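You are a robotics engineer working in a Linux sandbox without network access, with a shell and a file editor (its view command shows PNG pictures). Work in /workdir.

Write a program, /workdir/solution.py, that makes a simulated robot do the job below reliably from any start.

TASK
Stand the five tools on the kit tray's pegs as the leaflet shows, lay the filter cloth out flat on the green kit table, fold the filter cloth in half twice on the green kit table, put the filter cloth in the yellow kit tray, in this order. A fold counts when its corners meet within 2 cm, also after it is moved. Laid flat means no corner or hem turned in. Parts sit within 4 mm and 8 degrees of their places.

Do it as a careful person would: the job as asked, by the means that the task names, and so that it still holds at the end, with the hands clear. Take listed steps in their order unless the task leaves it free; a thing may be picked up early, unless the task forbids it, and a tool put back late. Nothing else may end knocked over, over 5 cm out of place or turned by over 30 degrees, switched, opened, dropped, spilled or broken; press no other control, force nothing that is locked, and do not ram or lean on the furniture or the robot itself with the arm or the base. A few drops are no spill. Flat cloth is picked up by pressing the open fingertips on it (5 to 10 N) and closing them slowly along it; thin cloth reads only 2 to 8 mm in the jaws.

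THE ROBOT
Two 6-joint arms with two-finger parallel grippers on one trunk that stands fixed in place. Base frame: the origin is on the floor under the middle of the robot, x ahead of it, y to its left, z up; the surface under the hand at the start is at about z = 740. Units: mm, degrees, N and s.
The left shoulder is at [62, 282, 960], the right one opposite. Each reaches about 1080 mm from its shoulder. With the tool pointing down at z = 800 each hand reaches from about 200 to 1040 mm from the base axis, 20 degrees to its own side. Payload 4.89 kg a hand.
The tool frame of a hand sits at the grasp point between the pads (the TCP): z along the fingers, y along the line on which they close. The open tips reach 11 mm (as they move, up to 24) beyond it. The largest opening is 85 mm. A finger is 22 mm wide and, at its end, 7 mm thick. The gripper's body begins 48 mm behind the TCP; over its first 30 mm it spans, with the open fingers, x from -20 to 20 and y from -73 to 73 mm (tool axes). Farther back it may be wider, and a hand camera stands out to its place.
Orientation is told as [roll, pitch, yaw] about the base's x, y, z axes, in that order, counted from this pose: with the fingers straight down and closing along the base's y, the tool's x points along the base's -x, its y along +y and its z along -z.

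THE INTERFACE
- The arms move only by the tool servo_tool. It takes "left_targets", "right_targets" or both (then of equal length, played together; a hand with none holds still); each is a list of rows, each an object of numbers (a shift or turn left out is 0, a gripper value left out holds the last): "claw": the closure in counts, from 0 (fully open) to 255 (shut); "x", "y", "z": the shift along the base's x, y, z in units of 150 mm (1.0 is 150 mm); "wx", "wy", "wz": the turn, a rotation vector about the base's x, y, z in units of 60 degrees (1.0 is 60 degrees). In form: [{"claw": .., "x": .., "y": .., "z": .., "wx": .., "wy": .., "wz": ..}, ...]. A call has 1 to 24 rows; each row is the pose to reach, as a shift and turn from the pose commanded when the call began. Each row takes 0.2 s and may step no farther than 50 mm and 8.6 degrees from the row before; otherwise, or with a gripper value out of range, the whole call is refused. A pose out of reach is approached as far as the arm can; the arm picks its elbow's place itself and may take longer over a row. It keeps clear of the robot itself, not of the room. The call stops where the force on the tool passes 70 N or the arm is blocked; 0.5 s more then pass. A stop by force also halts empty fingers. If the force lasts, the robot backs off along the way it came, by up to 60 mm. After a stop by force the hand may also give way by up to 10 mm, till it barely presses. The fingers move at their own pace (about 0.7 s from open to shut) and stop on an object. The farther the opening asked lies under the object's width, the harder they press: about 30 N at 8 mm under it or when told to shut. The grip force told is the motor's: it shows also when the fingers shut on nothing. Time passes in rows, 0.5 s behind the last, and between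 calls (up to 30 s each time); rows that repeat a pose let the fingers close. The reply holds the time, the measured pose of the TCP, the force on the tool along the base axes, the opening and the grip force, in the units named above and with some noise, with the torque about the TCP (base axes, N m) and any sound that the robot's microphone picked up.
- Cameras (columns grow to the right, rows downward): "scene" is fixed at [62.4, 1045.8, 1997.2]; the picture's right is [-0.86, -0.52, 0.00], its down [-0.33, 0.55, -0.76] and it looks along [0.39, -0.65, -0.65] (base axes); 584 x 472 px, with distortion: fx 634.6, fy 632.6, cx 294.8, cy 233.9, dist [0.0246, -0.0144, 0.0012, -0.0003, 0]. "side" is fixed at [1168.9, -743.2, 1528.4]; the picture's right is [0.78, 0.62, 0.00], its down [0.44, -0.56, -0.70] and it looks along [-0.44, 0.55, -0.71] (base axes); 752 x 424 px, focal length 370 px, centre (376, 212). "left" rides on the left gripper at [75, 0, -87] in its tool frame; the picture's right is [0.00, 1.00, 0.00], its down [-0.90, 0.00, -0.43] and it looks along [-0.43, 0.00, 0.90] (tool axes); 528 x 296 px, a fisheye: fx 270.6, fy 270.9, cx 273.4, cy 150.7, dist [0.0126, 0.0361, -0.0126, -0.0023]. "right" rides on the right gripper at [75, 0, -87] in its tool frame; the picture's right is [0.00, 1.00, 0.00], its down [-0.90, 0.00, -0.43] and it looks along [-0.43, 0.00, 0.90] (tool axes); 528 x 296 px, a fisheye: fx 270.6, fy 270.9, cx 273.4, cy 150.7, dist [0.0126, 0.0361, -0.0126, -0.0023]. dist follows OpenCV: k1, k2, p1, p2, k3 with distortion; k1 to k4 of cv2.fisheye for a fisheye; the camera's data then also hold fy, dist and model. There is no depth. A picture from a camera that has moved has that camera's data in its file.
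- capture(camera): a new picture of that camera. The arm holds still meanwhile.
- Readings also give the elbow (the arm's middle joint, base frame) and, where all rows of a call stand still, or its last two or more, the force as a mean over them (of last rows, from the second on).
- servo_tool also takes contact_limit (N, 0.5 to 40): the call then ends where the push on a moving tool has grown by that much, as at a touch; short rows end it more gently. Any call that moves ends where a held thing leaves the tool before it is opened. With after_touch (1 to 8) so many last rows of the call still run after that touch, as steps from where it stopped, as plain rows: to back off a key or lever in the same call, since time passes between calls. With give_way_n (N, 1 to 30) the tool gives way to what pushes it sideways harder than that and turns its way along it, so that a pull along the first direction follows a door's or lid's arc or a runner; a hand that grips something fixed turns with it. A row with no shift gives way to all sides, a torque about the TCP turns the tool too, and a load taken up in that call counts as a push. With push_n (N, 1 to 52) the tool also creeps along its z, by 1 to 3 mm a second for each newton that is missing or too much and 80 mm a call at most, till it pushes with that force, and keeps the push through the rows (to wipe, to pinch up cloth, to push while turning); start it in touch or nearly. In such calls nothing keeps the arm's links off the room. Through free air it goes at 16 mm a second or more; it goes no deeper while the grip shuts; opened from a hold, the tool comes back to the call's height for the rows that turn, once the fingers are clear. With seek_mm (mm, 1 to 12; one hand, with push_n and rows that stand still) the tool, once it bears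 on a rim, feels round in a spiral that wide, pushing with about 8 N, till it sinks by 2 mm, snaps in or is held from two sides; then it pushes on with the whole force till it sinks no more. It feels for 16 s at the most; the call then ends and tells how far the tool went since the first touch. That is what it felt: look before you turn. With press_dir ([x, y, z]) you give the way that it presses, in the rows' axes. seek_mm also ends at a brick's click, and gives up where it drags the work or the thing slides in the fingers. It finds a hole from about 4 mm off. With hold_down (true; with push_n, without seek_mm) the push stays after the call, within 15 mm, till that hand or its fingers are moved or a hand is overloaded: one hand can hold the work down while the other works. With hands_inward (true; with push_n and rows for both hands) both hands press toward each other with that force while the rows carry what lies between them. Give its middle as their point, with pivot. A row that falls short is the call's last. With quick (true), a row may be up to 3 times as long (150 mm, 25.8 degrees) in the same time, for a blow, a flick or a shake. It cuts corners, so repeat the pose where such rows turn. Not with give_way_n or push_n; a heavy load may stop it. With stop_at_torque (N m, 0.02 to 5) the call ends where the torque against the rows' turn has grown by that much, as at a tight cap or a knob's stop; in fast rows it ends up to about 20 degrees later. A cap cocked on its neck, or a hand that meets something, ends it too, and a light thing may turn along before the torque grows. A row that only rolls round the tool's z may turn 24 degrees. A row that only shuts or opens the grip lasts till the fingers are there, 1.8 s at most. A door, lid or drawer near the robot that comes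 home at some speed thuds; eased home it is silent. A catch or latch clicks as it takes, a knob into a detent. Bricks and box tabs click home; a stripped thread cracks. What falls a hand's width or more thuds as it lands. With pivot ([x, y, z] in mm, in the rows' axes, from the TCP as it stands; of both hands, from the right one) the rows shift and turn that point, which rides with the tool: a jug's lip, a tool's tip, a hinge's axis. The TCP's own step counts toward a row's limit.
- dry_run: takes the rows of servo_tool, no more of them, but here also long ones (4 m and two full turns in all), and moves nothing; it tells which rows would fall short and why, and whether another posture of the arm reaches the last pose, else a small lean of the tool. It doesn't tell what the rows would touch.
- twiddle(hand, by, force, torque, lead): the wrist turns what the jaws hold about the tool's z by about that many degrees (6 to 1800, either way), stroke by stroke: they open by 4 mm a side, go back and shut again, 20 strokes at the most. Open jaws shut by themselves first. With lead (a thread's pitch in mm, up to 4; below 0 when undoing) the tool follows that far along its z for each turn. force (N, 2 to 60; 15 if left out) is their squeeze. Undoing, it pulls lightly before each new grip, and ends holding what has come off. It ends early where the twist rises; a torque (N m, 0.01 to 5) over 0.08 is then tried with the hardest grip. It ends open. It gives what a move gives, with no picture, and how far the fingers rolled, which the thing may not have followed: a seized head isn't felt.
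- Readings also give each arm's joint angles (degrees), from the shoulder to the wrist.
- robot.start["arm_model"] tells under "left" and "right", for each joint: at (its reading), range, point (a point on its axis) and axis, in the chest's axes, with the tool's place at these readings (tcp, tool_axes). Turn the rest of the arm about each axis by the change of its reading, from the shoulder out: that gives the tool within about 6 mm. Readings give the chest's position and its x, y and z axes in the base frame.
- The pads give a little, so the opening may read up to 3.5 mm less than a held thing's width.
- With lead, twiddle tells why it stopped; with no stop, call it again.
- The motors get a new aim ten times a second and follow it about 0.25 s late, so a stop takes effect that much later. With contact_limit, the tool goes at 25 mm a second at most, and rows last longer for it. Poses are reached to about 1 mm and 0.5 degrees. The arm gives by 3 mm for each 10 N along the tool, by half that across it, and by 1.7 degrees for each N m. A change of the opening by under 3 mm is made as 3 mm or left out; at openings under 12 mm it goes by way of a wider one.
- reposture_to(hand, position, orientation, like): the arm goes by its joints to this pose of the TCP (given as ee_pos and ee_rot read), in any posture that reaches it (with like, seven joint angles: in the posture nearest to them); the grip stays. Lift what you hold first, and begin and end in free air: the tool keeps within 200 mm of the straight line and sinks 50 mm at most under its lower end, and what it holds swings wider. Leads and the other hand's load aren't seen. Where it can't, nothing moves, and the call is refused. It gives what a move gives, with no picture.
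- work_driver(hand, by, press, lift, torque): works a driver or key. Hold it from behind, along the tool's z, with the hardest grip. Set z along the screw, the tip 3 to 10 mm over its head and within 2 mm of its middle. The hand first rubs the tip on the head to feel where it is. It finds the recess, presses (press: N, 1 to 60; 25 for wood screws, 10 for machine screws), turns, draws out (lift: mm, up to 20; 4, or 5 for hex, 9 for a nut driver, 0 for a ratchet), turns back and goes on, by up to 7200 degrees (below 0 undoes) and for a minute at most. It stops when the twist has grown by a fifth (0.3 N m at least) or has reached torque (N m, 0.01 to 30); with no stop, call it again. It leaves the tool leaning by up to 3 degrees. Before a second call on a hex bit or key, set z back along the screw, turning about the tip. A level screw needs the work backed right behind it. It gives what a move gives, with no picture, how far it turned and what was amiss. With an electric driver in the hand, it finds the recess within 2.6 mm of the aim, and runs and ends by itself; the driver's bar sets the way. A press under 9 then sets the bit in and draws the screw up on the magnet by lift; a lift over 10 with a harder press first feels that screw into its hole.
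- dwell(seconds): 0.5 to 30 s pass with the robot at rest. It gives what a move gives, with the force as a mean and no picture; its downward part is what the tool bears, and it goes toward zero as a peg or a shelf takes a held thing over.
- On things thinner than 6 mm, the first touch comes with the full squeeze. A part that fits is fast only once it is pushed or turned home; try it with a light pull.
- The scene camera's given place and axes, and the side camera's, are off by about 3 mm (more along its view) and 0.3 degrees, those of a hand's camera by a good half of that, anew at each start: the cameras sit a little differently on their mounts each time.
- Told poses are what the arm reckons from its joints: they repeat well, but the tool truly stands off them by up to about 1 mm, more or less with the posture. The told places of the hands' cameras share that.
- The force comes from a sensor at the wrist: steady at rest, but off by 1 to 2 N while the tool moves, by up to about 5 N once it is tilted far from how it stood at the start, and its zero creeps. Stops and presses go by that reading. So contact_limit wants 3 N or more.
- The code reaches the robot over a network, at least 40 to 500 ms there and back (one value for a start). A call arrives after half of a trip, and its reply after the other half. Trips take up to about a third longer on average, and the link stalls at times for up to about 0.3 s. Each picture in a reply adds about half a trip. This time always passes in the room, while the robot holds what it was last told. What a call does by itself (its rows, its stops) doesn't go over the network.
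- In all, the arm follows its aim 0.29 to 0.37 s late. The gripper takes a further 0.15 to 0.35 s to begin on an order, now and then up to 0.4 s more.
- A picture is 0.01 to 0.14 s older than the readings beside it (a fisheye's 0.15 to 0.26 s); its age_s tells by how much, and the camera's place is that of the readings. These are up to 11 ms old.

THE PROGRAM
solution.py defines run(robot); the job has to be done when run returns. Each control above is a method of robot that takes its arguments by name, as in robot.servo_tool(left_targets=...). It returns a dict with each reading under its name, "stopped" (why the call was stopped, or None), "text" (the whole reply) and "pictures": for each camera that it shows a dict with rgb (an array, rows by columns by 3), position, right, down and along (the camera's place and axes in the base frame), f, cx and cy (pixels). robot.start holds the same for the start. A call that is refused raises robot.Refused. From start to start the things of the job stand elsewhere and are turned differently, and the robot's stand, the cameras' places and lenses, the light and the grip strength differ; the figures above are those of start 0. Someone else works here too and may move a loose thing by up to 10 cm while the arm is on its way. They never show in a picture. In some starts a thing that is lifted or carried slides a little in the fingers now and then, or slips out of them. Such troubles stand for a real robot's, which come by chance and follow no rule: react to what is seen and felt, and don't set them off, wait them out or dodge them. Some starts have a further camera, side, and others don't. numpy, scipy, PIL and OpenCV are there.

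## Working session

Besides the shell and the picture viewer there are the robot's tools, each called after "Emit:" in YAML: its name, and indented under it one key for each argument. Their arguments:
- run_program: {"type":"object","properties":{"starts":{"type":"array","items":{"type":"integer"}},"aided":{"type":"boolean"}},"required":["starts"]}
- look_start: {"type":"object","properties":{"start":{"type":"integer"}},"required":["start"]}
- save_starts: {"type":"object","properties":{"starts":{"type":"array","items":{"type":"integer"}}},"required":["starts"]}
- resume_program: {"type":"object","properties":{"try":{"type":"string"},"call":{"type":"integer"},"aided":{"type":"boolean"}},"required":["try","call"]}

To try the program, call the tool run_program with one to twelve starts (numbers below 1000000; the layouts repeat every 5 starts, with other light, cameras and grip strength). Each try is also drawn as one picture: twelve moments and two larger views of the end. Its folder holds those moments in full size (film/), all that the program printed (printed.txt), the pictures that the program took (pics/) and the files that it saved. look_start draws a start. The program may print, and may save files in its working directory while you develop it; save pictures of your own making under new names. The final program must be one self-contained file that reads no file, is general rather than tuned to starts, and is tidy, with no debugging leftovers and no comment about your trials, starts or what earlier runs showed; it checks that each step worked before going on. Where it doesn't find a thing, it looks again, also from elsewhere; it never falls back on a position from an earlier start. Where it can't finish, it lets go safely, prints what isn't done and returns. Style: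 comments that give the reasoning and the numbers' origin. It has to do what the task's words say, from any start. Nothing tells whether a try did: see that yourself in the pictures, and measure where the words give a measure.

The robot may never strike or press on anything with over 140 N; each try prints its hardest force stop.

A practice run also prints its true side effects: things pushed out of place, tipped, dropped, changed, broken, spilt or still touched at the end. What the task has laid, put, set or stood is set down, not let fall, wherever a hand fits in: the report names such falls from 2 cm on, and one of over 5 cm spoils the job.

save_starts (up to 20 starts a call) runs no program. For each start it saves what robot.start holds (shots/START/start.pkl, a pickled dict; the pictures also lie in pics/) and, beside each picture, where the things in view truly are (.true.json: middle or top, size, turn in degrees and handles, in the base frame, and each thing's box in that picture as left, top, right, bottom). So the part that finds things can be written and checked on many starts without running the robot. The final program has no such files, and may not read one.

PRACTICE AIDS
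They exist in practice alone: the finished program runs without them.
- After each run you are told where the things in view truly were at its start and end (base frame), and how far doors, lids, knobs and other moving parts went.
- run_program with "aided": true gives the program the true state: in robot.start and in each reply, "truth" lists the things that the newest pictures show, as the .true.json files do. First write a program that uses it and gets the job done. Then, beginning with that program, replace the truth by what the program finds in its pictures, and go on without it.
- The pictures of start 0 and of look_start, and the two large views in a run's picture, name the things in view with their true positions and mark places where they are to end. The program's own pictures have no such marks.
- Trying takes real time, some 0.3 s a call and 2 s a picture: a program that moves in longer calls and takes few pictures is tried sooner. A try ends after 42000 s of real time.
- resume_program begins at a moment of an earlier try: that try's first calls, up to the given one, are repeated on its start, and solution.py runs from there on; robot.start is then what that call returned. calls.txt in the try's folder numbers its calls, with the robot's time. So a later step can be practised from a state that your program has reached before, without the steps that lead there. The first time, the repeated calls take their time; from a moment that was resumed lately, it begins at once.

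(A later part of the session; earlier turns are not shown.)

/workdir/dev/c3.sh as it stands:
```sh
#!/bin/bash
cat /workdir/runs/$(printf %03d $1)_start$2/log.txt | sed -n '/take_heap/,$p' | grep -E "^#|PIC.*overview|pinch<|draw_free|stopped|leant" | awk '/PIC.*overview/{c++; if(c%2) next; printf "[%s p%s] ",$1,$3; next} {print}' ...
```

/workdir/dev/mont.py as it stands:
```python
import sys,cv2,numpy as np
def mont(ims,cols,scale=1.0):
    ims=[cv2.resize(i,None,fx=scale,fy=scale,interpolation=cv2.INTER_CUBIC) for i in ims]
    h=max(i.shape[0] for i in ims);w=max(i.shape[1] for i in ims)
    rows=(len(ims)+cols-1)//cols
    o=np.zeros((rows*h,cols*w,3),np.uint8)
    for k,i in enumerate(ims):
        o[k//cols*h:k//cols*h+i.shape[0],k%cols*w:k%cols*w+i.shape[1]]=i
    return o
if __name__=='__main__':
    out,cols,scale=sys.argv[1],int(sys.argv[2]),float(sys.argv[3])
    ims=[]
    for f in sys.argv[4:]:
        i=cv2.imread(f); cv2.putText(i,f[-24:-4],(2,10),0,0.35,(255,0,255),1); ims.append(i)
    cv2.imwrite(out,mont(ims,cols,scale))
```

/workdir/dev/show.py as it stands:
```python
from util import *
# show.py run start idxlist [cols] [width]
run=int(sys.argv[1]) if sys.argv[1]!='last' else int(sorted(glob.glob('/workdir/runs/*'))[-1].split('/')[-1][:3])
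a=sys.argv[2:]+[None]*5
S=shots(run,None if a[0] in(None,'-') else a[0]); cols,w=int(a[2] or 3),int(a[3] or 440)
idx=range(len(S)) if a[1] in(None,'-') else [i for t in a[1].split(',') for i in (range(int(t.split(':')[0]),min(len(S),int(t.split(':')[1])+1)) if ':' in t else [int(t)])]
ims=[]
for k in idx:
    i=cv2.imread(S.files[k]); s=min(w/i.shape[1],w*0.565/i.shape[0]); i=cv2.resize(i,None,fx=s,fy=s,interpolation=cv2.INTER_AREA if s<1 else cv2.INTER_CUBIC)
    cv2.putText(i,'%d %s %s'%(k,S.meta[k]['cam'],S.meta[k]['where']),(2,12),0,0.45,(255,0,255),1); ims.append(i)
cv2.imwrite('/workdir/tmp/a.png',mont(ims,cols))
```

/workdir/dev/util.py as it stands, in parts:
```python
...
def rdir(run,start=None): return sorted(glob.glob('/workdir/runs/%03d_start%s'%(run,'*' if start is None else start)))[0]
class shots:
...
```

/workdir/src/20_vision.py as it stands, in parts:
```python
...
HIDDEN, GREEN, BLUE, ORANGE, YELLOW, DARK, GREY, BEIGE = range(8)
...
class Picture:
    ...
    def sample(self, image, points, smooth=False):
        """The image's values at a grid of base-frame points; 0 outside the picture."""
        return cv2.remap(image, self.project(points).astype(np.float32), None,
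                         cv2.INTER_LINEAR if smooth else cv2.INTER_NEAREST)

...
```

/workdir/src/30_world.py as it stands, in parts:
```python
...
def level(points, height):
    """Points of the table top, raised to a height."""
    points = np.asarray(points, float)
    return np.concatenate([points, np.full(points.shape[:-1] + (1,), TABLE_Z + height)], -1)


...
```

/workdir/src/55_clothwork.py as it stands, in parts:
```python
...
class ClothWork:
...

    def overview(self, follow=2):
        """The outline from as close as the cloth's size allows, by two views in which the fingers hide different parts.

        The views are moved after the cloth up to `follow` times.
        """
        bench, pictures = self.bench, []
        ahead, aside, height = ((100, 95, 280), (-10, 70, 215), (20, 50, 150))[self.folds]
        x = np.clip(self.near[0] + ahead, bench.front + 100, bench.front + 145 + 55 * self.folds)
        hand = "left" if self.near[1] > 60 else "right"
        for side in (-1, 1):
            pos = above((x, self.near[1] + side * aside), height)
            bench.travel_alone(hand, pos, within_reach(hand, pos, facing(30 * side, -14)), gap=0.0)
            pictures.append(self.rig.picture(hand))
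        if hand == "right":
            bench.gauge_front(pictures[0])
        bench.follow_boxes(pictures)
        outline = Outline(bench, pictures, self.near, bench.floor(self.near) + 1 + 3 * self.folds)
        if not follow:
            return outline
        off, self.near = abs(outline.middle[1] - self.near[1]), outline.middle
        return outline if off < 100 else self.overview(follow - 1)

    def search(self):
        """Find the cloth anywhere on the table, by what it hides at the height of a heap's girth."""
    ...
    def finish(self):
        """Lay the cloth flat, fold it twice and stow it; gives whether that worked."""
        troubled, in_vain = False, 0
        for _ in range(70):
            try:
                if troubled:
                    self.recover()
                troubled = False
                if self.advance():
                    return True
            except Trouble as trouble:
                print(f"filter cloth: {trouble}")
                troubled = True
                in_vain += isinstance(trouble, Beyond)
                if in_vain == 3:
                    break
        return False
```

```bash
cd /workdir; for d in runs/068_start10 runs/069_start11 runs/074_start24 runs/086_start27 runs/087_start18 runs/088_start19 runs/088_start28 runs/066_start22 runs/067_start22; do echo == $d; grep -E "take_edge<take_side|^# (in jaws|slid|folds [12]|left far|right far)" $d/log.txt | awk '/take_edge/{last=$0; next} {if(last){n=split(last,a," "); print "  grip",a[8],a[13]; last=""} print}' | cut -c1-120 | tr '\n' ';' | sed 's/# folds/\n   FOLDS/g; s/# slid/\n slid/g; s/# //g; s/\([0-9]\.[0-9]\)[0-9]*/\1/g'; echo; done
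```

```text
== runs/068_start10

 slid [ 3.5 -2.1  0. ] 266.0 352.0;  grip g1.6/35 g2.0/34;left far [867.  201.1] [878.8 195.6] 39 56;in jaws 5.6 [857.8 176.6];right far [ 867.  -155.1] [ 863.  -152.9] -45 63;in jaws 21.4 [ 832.6 -133.9];
   FOLDS 1 excess [ 3.6 -0.9] fill 0.9 flaws [90, 88, 57, 41] [795.3  23.3  87.7] 0;
 slid [ 3.1  3.1 -0.8] 328.4 146.1;  grip g3.2/8 g2.8/7;left far [926.3  -5.9] [917.3  -3.4] 44 61;in jaws 26.9 [878.1 -21.8];right far [ 925.8 -150.4] [ 927.8 -135.6] -35 121;in jaws 16.1 [ 899.9 -116.2];
   FOLDS 2 excess [3.  2.2] fill 1.0 flaws [82, 60, 58, 138] [856.  -84.   11.7] 0;
   FOLDS 2 excess [5.4 1.1] fill 1.0 flaws [62, 24, 113, 98] [ 759.4 -414.    87.9] 0;
== runs/069_start11

 slid [ 3.3 -0.8  0.9] 324.9 287.9;
 slid [1.  0.6 0. ] 320.0 288.0;  grip g2.0/5 g2.0/9;left far [927. 129.] [925. 131.] 45 114;in jaws 21.9 [894. 112.];right far [ 927. -143.] [ 921. -157.] -45 86;in jaws 25.9 [ 886. -138.];
   FOLDS 1 excess [ 1.1 -0.6] fill 1.0 flaws [68, 63, 100, 64] [836.8  -9.6  88.3] 0;
 slid [ 3.7  1.4 -1. ] 269.1 175.2;
 slid [ 0.8 -0.2  0. ] 264.0 176.0;  grip g2.6/28 g2.3/28;left far [869.   22.1] [863.   26.9] 45 77;in jaws 26.2 [824.8   7.9];right far [ 869.  -152.1] [ 869.  -150.9] -45 61;in jaws 20.2 [ 836.8 -131.9];
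   FOLDS 2 excess [ 2.4 -0.4] fill 1.0 flaws [62, 74, 51, 70] [792.5 -64.1  93.4] 0;
   FOLDS 2 excess [0.  1.5] fill 1.0 flaws [22, 62, 66, 42] [ 763. -423.  180.] 0;
== runs/074_start24

 slid [ 2.5 -3.2  0. ] 268.0 356.0;  grip g2.9/5 g1.9/10;left far [867.  197.1] [867.  195.1] 45 115;in jaws 18.4 [839.5 176.1];right far [ 867.  -159.1] [ 863.  -150.9] -45 40;in jaws 22.4 [ 831.5 -131.9];
   FOLDS 1 excess [ 6.9 -1.8] fill 1.0 flaws [75, 74, 78, 97] [794.6  23.9  88.1] 0;
 slid [5.5 1.9 0. ] 326.0 142.0;
 slid [ 1.  -0.9 -0.6] 325.7 144.5;  grip g3.6/32 g2.4/32;left far [924.7 -11.4] [905.2   0.6] 44 104;in jaws 39.6 [857.  -17.9];right far [ 924.3 -157.8] [ 913.5 -144. ] -41 78;in jaws 30.8 [ 870.9 -124.6];
   FOLDS 2 excess [4.5 0.8] fill 0.9 flaws [216, 30, 64, 64] [825.3 -78.3   3.5] 29;
   FOLDS 2 excess [4.2 4.6] fill 1.0 flaws [291, 27, 88, 87] [ 763.4 -428.9   92. ] 0;
== runs/086_start27

 slid [ 3.5 -0.1  0. ] 324.0 296.0;  grip g2.3/6 g2.0/21;left far [929.  145.1] [931.  141.1] 45 86;in jaws 15.4 [906.5 122.1];right far [ 929.  -151.1] [ 927.  -147.1] -45 104;in jaws 19.4 [ 898.5 -128.1];
   FOLDS 1 excess [5.3 0.6] fill 1.0 flaws [58, 49, 61, 96] [842.5  -1.   88.9] 0;
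 slid [ 6.7  2.6 -0.7] 272.1 175.8;
 slid [-0.5 -0.3  0. ] 264.0 176.0;  grip g2.6/9 g11.9/20;left far [867.   25.1] [867.   18.9] 45 114;in jaws 21.4 [833.5  -0.1];right far [ 867.  -151.1] [ 865.  -154.9] -45 66;in jaws 23.4 [ 829.5 -135.9];
   FOLDS 2 excess [1.7 3.5] fill 1.0 flaws [52, 68, 104, 55] [808.6 -65.9  93.5] 0;
   FOLDS 2 excess [0.1 3.6] fill 1.0 flaws [119, 24, 73, 96] [ 763. -418.   -0.] 0;
== runs/087_start18

 slid [ 3.5 -2.2  0. ] 324.0 294.0;  grip g2.3/8 g2.0/36;
 slid [ 4.9  1.  -0. ] 324.2 294.0;
 slid [ 1. -1.  0.] 324.0 294.0;  grip g1.7/35 g2.0/4;left far [927. 141.] [929. 135.] 45 97;in jaws 18.0 [902. 116.];right far [ 927. -153.] [ 923. -157.] -45 58;in jaws 24.0 [ 890. -138.];
   FOLDS 1 excess [3.9 2.8] fill 0.9 flaws [69, 56, 161, 55] [837.7  -9.5  87.9] 0;
 slid [ 4.9  1.8 -0.6] 266.0 180.0;
 slid [-0.   0.6  0. ] 263.9 179.9;  grip g2.9/7 g2.9/6;left far [867.   26.3] [863.   28.8] 45 102;in jaws 25.0 [826.    9.8];right far [ 867.  -152.3] [ 865.2 -150.3] -43 72;in jaws 22.7 [ 830.5 -131.3];
   FOLDS 2 excess [2.6 2.5] fill 1.0 flaws [90, 74, 53, 71] [800.7 -54.3  81.6] 0;
   FOLDS 2 excess [2.1 4.1] fill 1.0 flaws [57, 47, 92, 82] [ 761.5 -421.9    1.3] 0;
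== runs/088_start19

 slid [ 3.  -2.6  0. ] 323.9 293.9;  grip g2.0/35 g2.0/7;left far [927. 138.] [927. 137.] 45 114;in jaws 18.0 [900. 118.];right far [ 927. -154.] [ 925. -155.] -45 90;in jaws 20.0 [ 896. -136.];
   FOLDS 1 excess [3.8 2.1] fill 1.0 flaws [88, 60, 91, 94] [846.   -4.9  85.2] 0;
 slid [ 2.7  3.5 -1.4] 268.7 176.4;  grip g2.7/35 g2.7/10;left far [868.9  25. ] [867.1  25. ] 44 85;in jaws 20.0 [834.7   6.7];right far [ 867.9 -151.5] [ 865.2 -153. ] -44 46;in jaws 20.9 [ 832.7 -133.2];
   FOLDS 2 excess [ 2.  -0.5] fill 1.0 flaws [79, 46, 58, 50] [792. -64.  90.] 0;
   FOLDS 2 excess [1.5 1.7] fill 1.0 flaws [49, 124, 50, 46] [ 759.7 -421.9  179.1] 0;
== runs/088_start28

 slid [ 9.1 -9.3 -3.5] 337.5 294.6;
 slid [-0.4 -5.2 -1.9] 323.7 295.2;
 slid [-1.7 -4.5 -1.5] 321.3 294.4;
 slid [ 4.4 -1.2  0. ] 326.0 294.0;  grip g2.0/39 g1.6/39;left far [929.  139.2] [933.  144.9] 45 62;in jaws 12.6 [911.4 125.9];right far [ 929.  -155.2] [ 926.5 -155.4] -48 66;in jaws 19.1 [ 898.4 -136.4];
   FOLDS 1 excess [6.4 0.1] fill 1.0 flaws [42, 81, 222, 82] [848.9  -2.7  90. ] 0;
 slid [ 2.4 -2.5 -1.2] 265.9 178.9;  grip g2.9/19 g10.8/37;left far [868.9  16.4] [869.9  20.4] 43 180;in jaws 17.6 [839.8   2.1];right far [ 868.1 -159.5] [ 862.6 -159.3] -45 116;in jaws 24.0 [ 826.9 -139.5];
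   FOLDS 2 excess [4.3 8.1] fill 1.0 flaws [83, 79, 86, 124] [822.  -76.4  95.9] 0;
   FOLDS 2 excess [ 4.3 14.3] fill 0.9 flaws [92, 69, 132, 164] [ 761.5 -424.9  178.7] 0;
 slid [ 2.3 -5.2 -0.8] 265.4 352.1;  grip g10.0/38 g1.6/39;left far [867.7 180. ] [870.9 198.7] 44 92;in jaws 15.3 [846.3 180.1];right far [ 867.1 -148.1] [ 856.9 -153.4] -45 54;in jaws 28.4 [ 819.7 -133.8];
   FOLDS 1 excess [ 3.8 -0.4] fill 0.9 flaws [80, 81, 354, 119] [796.6  26.7  90.4] 0;
== runs/066_start22

 slid [5.3 0.  0. ] 264.0 352.0;
 slid [1.3 0.  0. ] 259.9 351.9;  grip g2.6/6 g2.6/8;
 slid [3. 5. 0.] 270.0 352.0;  grip g6.9/15 g1.7/37;
 slid [ 2.5 -0.   0. ] 267.9 355.9;
   FOLDS 1 excess [8.1 1.8] fill 1.0 flaws [72, 40, 121, 49] [799.   23.1  90.1];
 slid [-1.6  0.8  0. ] 329.9 147.9;
   FOLDS 2 excess [7.3 5.8] fill 0.8 flaws [82, 68, 733, 92] [842.8 -73.  180.1];
   FOLDS 2 excess [8.5 6.5] fill 1.0 flaws [528, 79, 98, 55] [ 756.9 -419.8   91.2];
== runs/067_start22

   FOLDS 1 excess [6.2 3.4] fill 0.9 flaws [64, 68, 106, 63] [798.  24.  90.];
 slid [ 3.   1.6 -0.1] 322.9 146.9;left far [927.   -0.7] [925.   3.] 44 103;in jaws 20.0 [895.9 -15.9];right far [ 926.9 -150.7] [ 922.9 -147. ] -45 73;in jaws 22.0 [ 891.9 -127.9];
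   FOLDS 2 excess [2.8 2.4] fill 0.8 flaws [38, 77, 68, 145] [840.  -69.4 177.5];
```

```bash
cd /workdir/dev; python3 show.py 88 28 129:136 3 730
```

```text
(no output)
```

View /workdir/tmp/a.png

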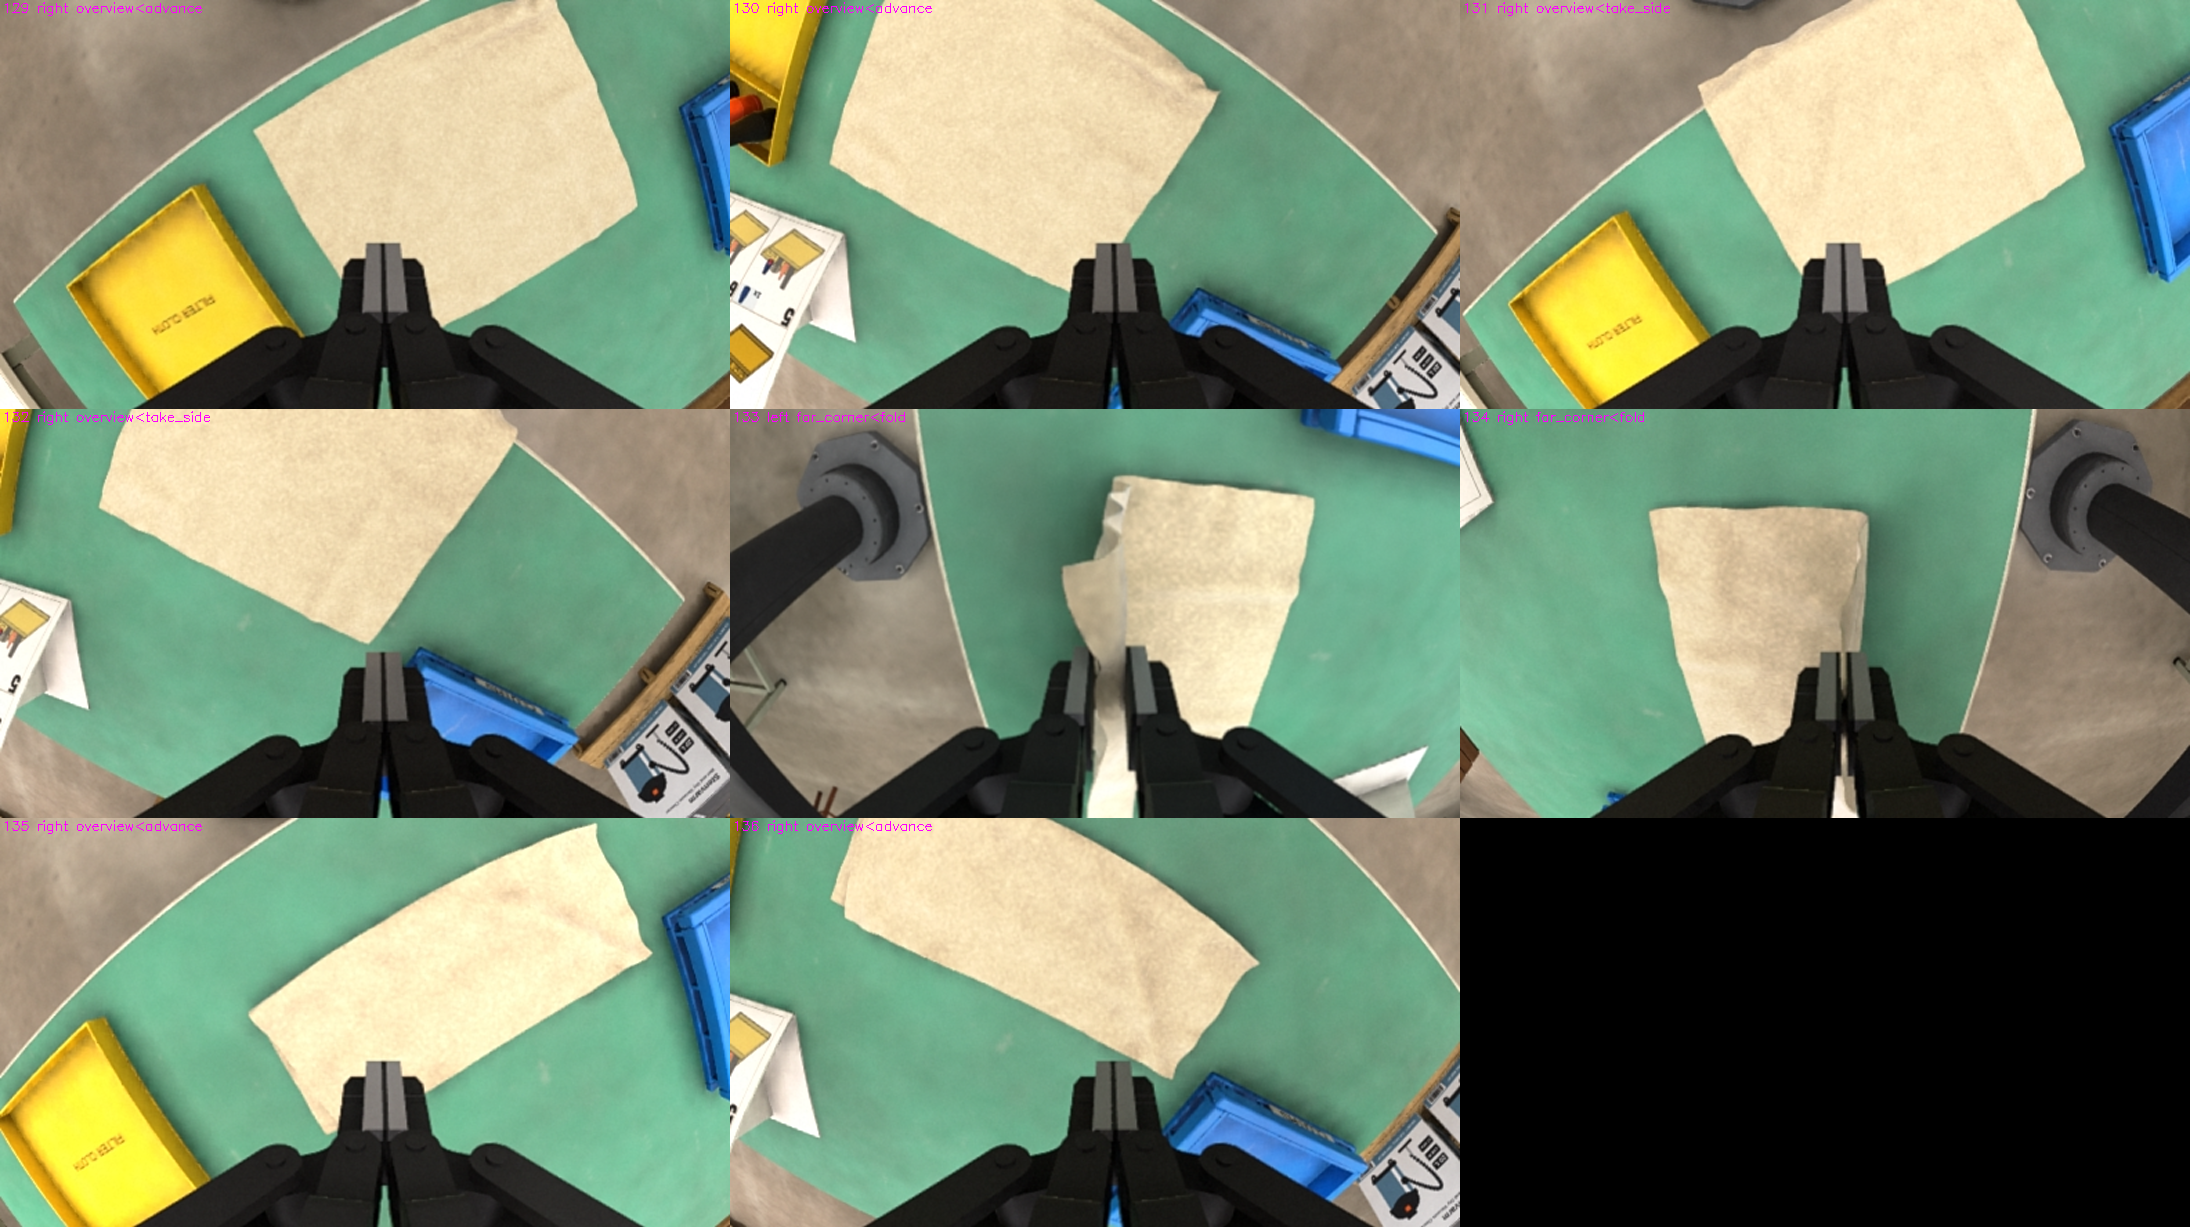

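```bash
cd /workdir/dev; cat > seq.py <<'E'
from util import *
import re
# seq.py run start [first last]: top-down composites of overviews with the plans
run,st=int(sys.argv[1]),sys.argv[2]; lo,hi=(int(sys.argv[3]),int(sys.argv[4])) if len(sys.argv)>3 else (0,999)
S=shots(run,st); log=open(rdir(run,st)+'/log.txt').read().split('\n')
G=np.stack(np.meshgrid(np.arange(560,1060,1.5),np.arange(-320,260,1.5),indexing='ij'),-1)
def px(p): return (int((260-p[1])/1.5),int((1060-p[0])/1.5))
ims=[]
for i,l in enumerate(log):
    if l.startswith('# folds'):
        k=int(re.search(r'PIC (\d+)',[x for x in log[:i] if 'PIC' in x and 'overview' in x][-1]).group(1))
        if not lo<=k<=hi: continue
        a,b=S[k-1],S[k]
        A,B=[p.sample(np.clip(p.tint,0,255).astype(np.uint8),level(G,1),smooth=True).astype(float) for p in (a,b)]
        wa,wb=[(p.sample(p.classes,level(G,1))!=HIDDEN)*(1e-3+(np.linalg.norm(G-p.origin[:2],axis=-1)<np.linalg.norm(G-q.origin[:2],axis=-1))) for p,q in ((a,b),(b,a))]
        im=(A*wa[...,None]+B*wb[...,None])/(wa+wb+1e-9)[...,None]
        g=im.mean(-1); cl=(im[...,0]>im[...,1]*0.95)&(im[...,2]>0.5*im[...,1])&(g>100); m=np.median(g[cl]) if cl.any() else 200
        im[cl]=np.clip((g[cl]-m)*3+190,0,255)[:,None]
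        im=np.ascontiguousarray(im[::-1,::-1,::-1].astype(np.uint8))
        nxt=[x for x in log[i+1:i+40]]; nxt=nxt[:next((j for j,x in enumerate(nxt) if x.startswith('# folds')),len(nxt))]
        txt=str(k)
        for x in nxt:
            if 'pinch<take_corners' in x or 'press<pinch' in x:
                for h,p in re.findall(r'([LR]) \[([-\d.,]+)\]',x): cv2.circle(im,px(list(map(float,p.split(',')))),5,(0,0,255) if h=='L' else (255,0,0),2)
            if x.startswith('# plans') and len(x)>10: txt+=' '+x.split(')')[0].split('],')[-1]
            if x.startswith(('# draw','# wipe','# heap','# filter')): txt+=' '+x[2:7 if x[2]!='f' else 32].replace('filter cloth:','!')
        cv2.putText(im,txt,(2,14),0,0.45,(255,255,255),1); ims.append(im)
cv2.imwrite('/workdir/tmp/a.png',mont(ims,5))
E
python3 seq.py 88 28 0 130
```

```text
(no output)
```

View /workdir/tmp/a.png

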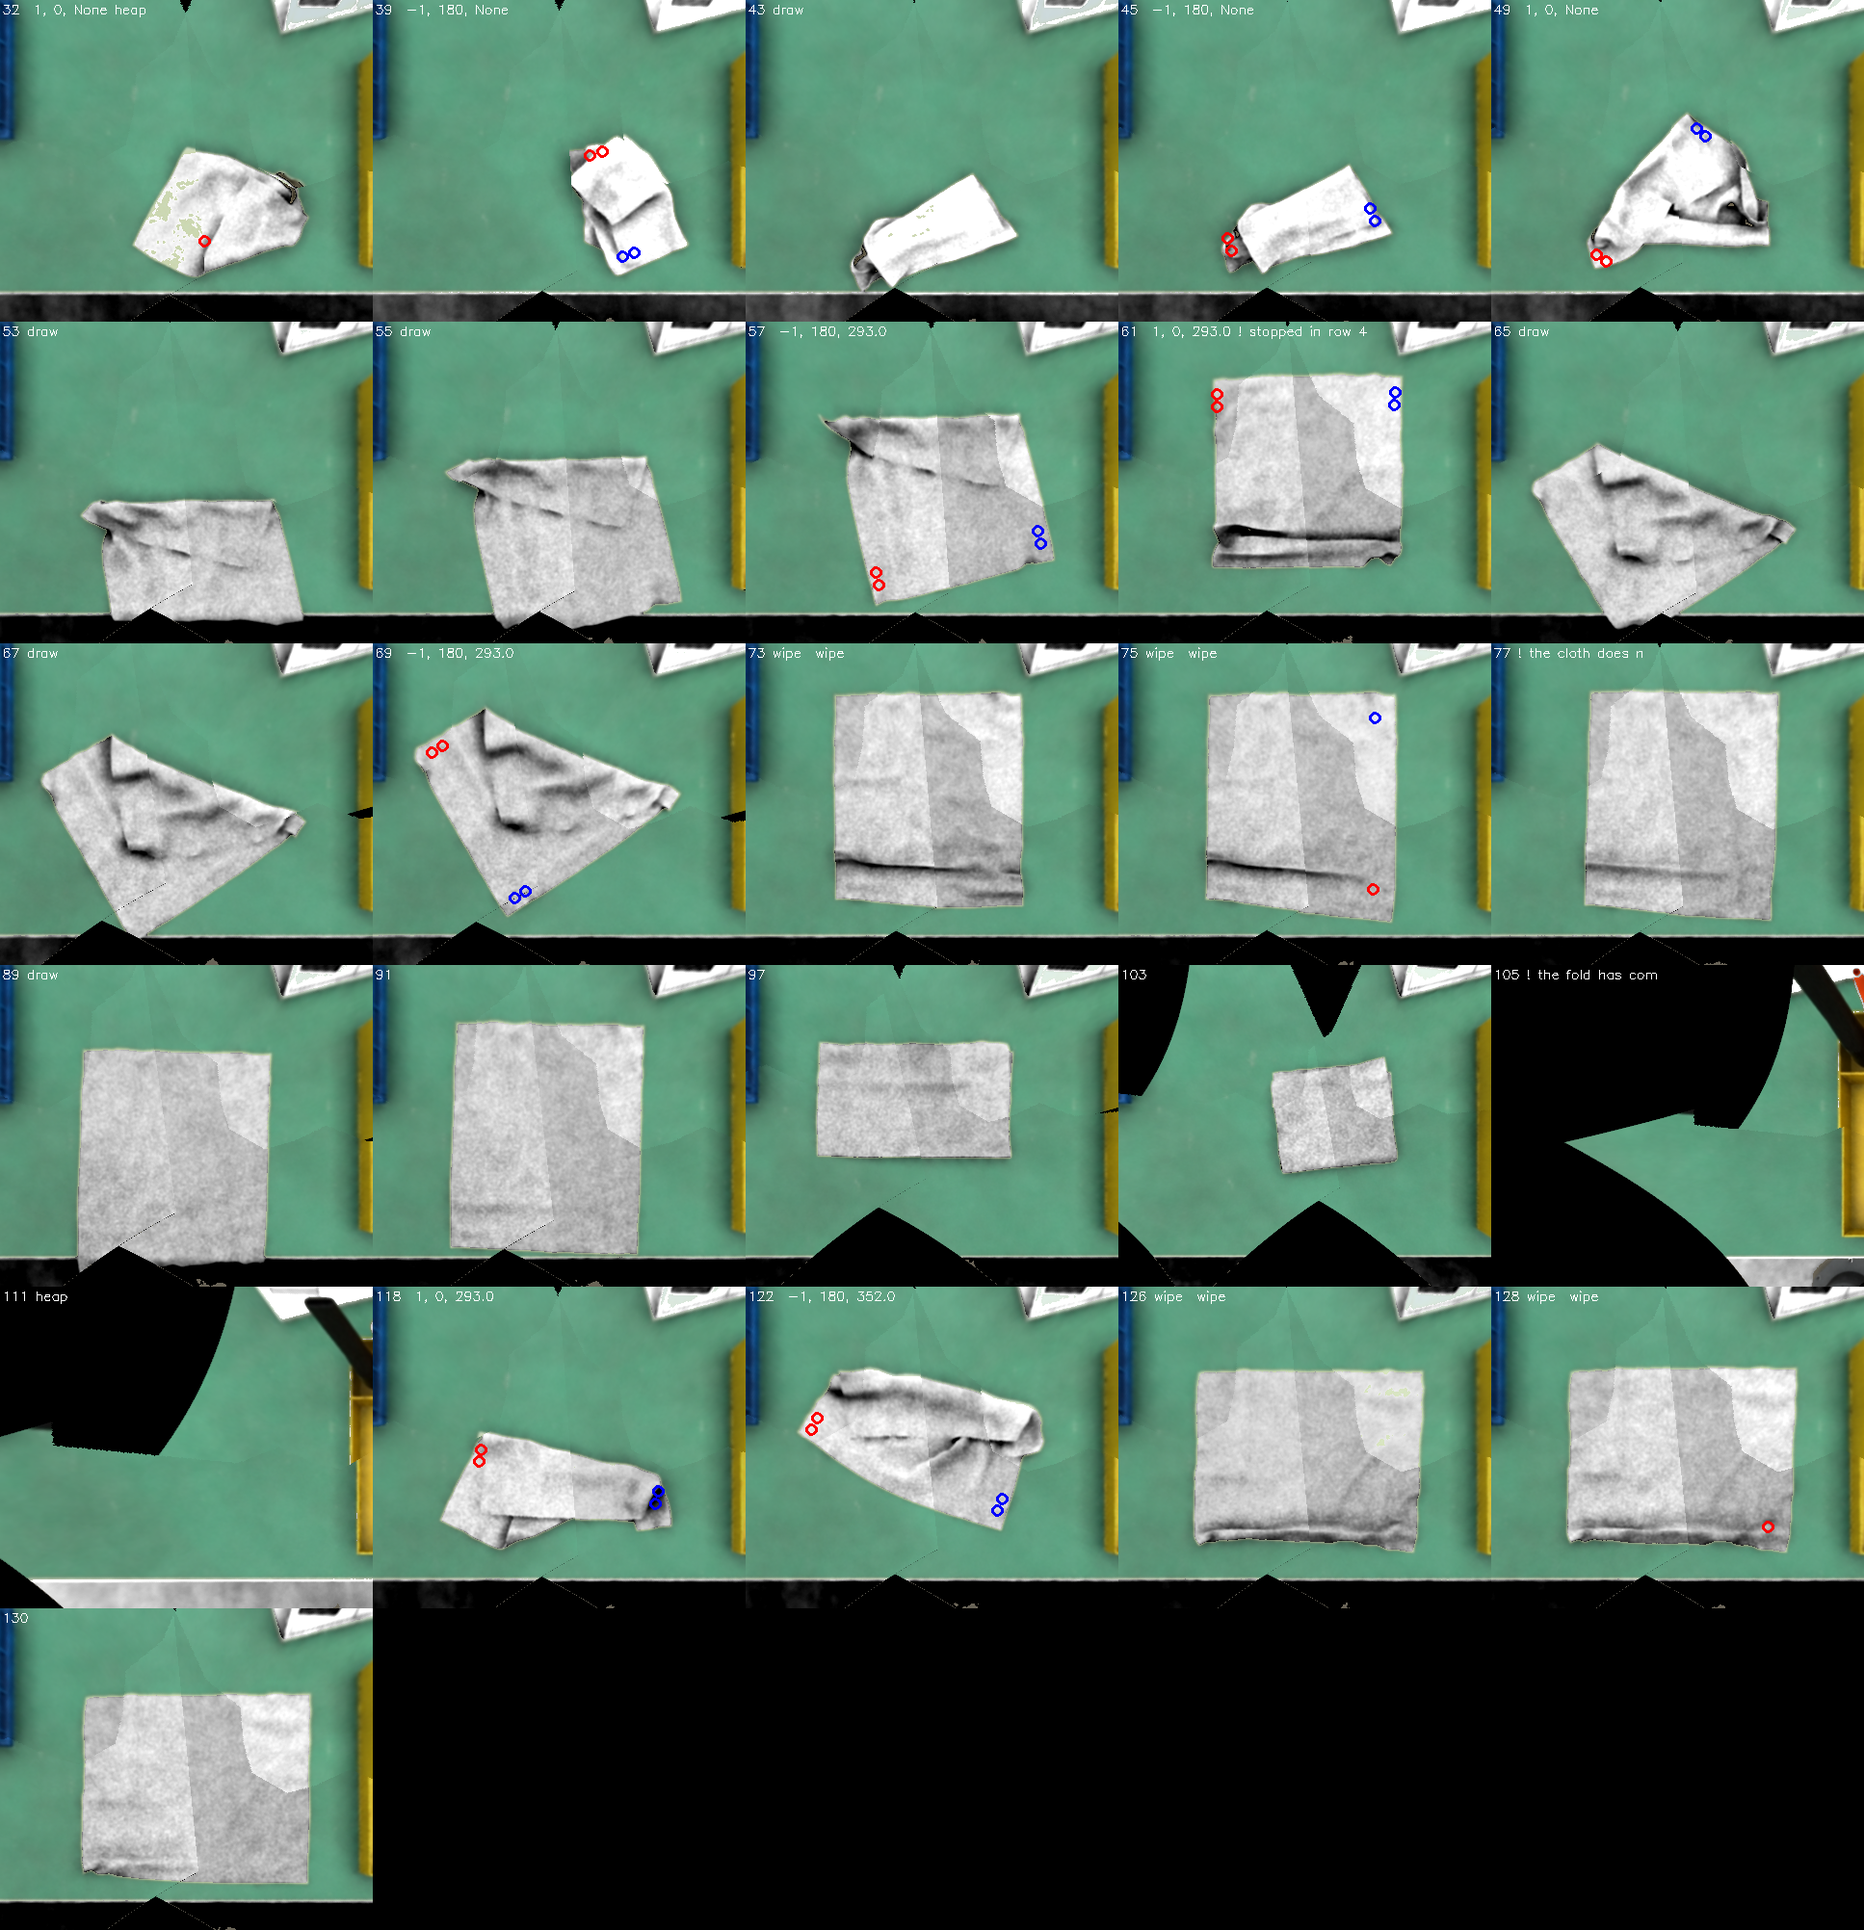

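```bash
cd /workdir/dev; for r in "88 19 0 82" "86 18 0 62" "86 27 0 999" "68 10 0 999" "69 11 0 999" "88 28 160 190"; do python3 seq.py $r; cp ../tmp/a.png "../tmp/s_${r// /_}.png"; done; python3 - <<'E'
import cv2,numpy as np,glob
fs=['88_19_0_82','86_18_0_62','88_28_160_190']
cv2.imwrite('/workdir/tmp/a.png',cv2.resize(np.vstack([cv2.imread('/workdir/tmp/s_%s.png'%f) for f in fs]),None,fx=.8,fy=.8,interpolation=cv2.INTER_AREA))
fs=['86_27_0_999','68_10_0_999','69_11_0_999']
cv2.imwrite('/workdir/tmp/b.png',cv2.resize(np.vstack([cv2.imread('/workdir/tmp/s_%s.png'%f) for f in fs]),None,fx=.8,fy=.8,interpolation=cv2.INTER_AREA))
E
```

```text
(no output)
```

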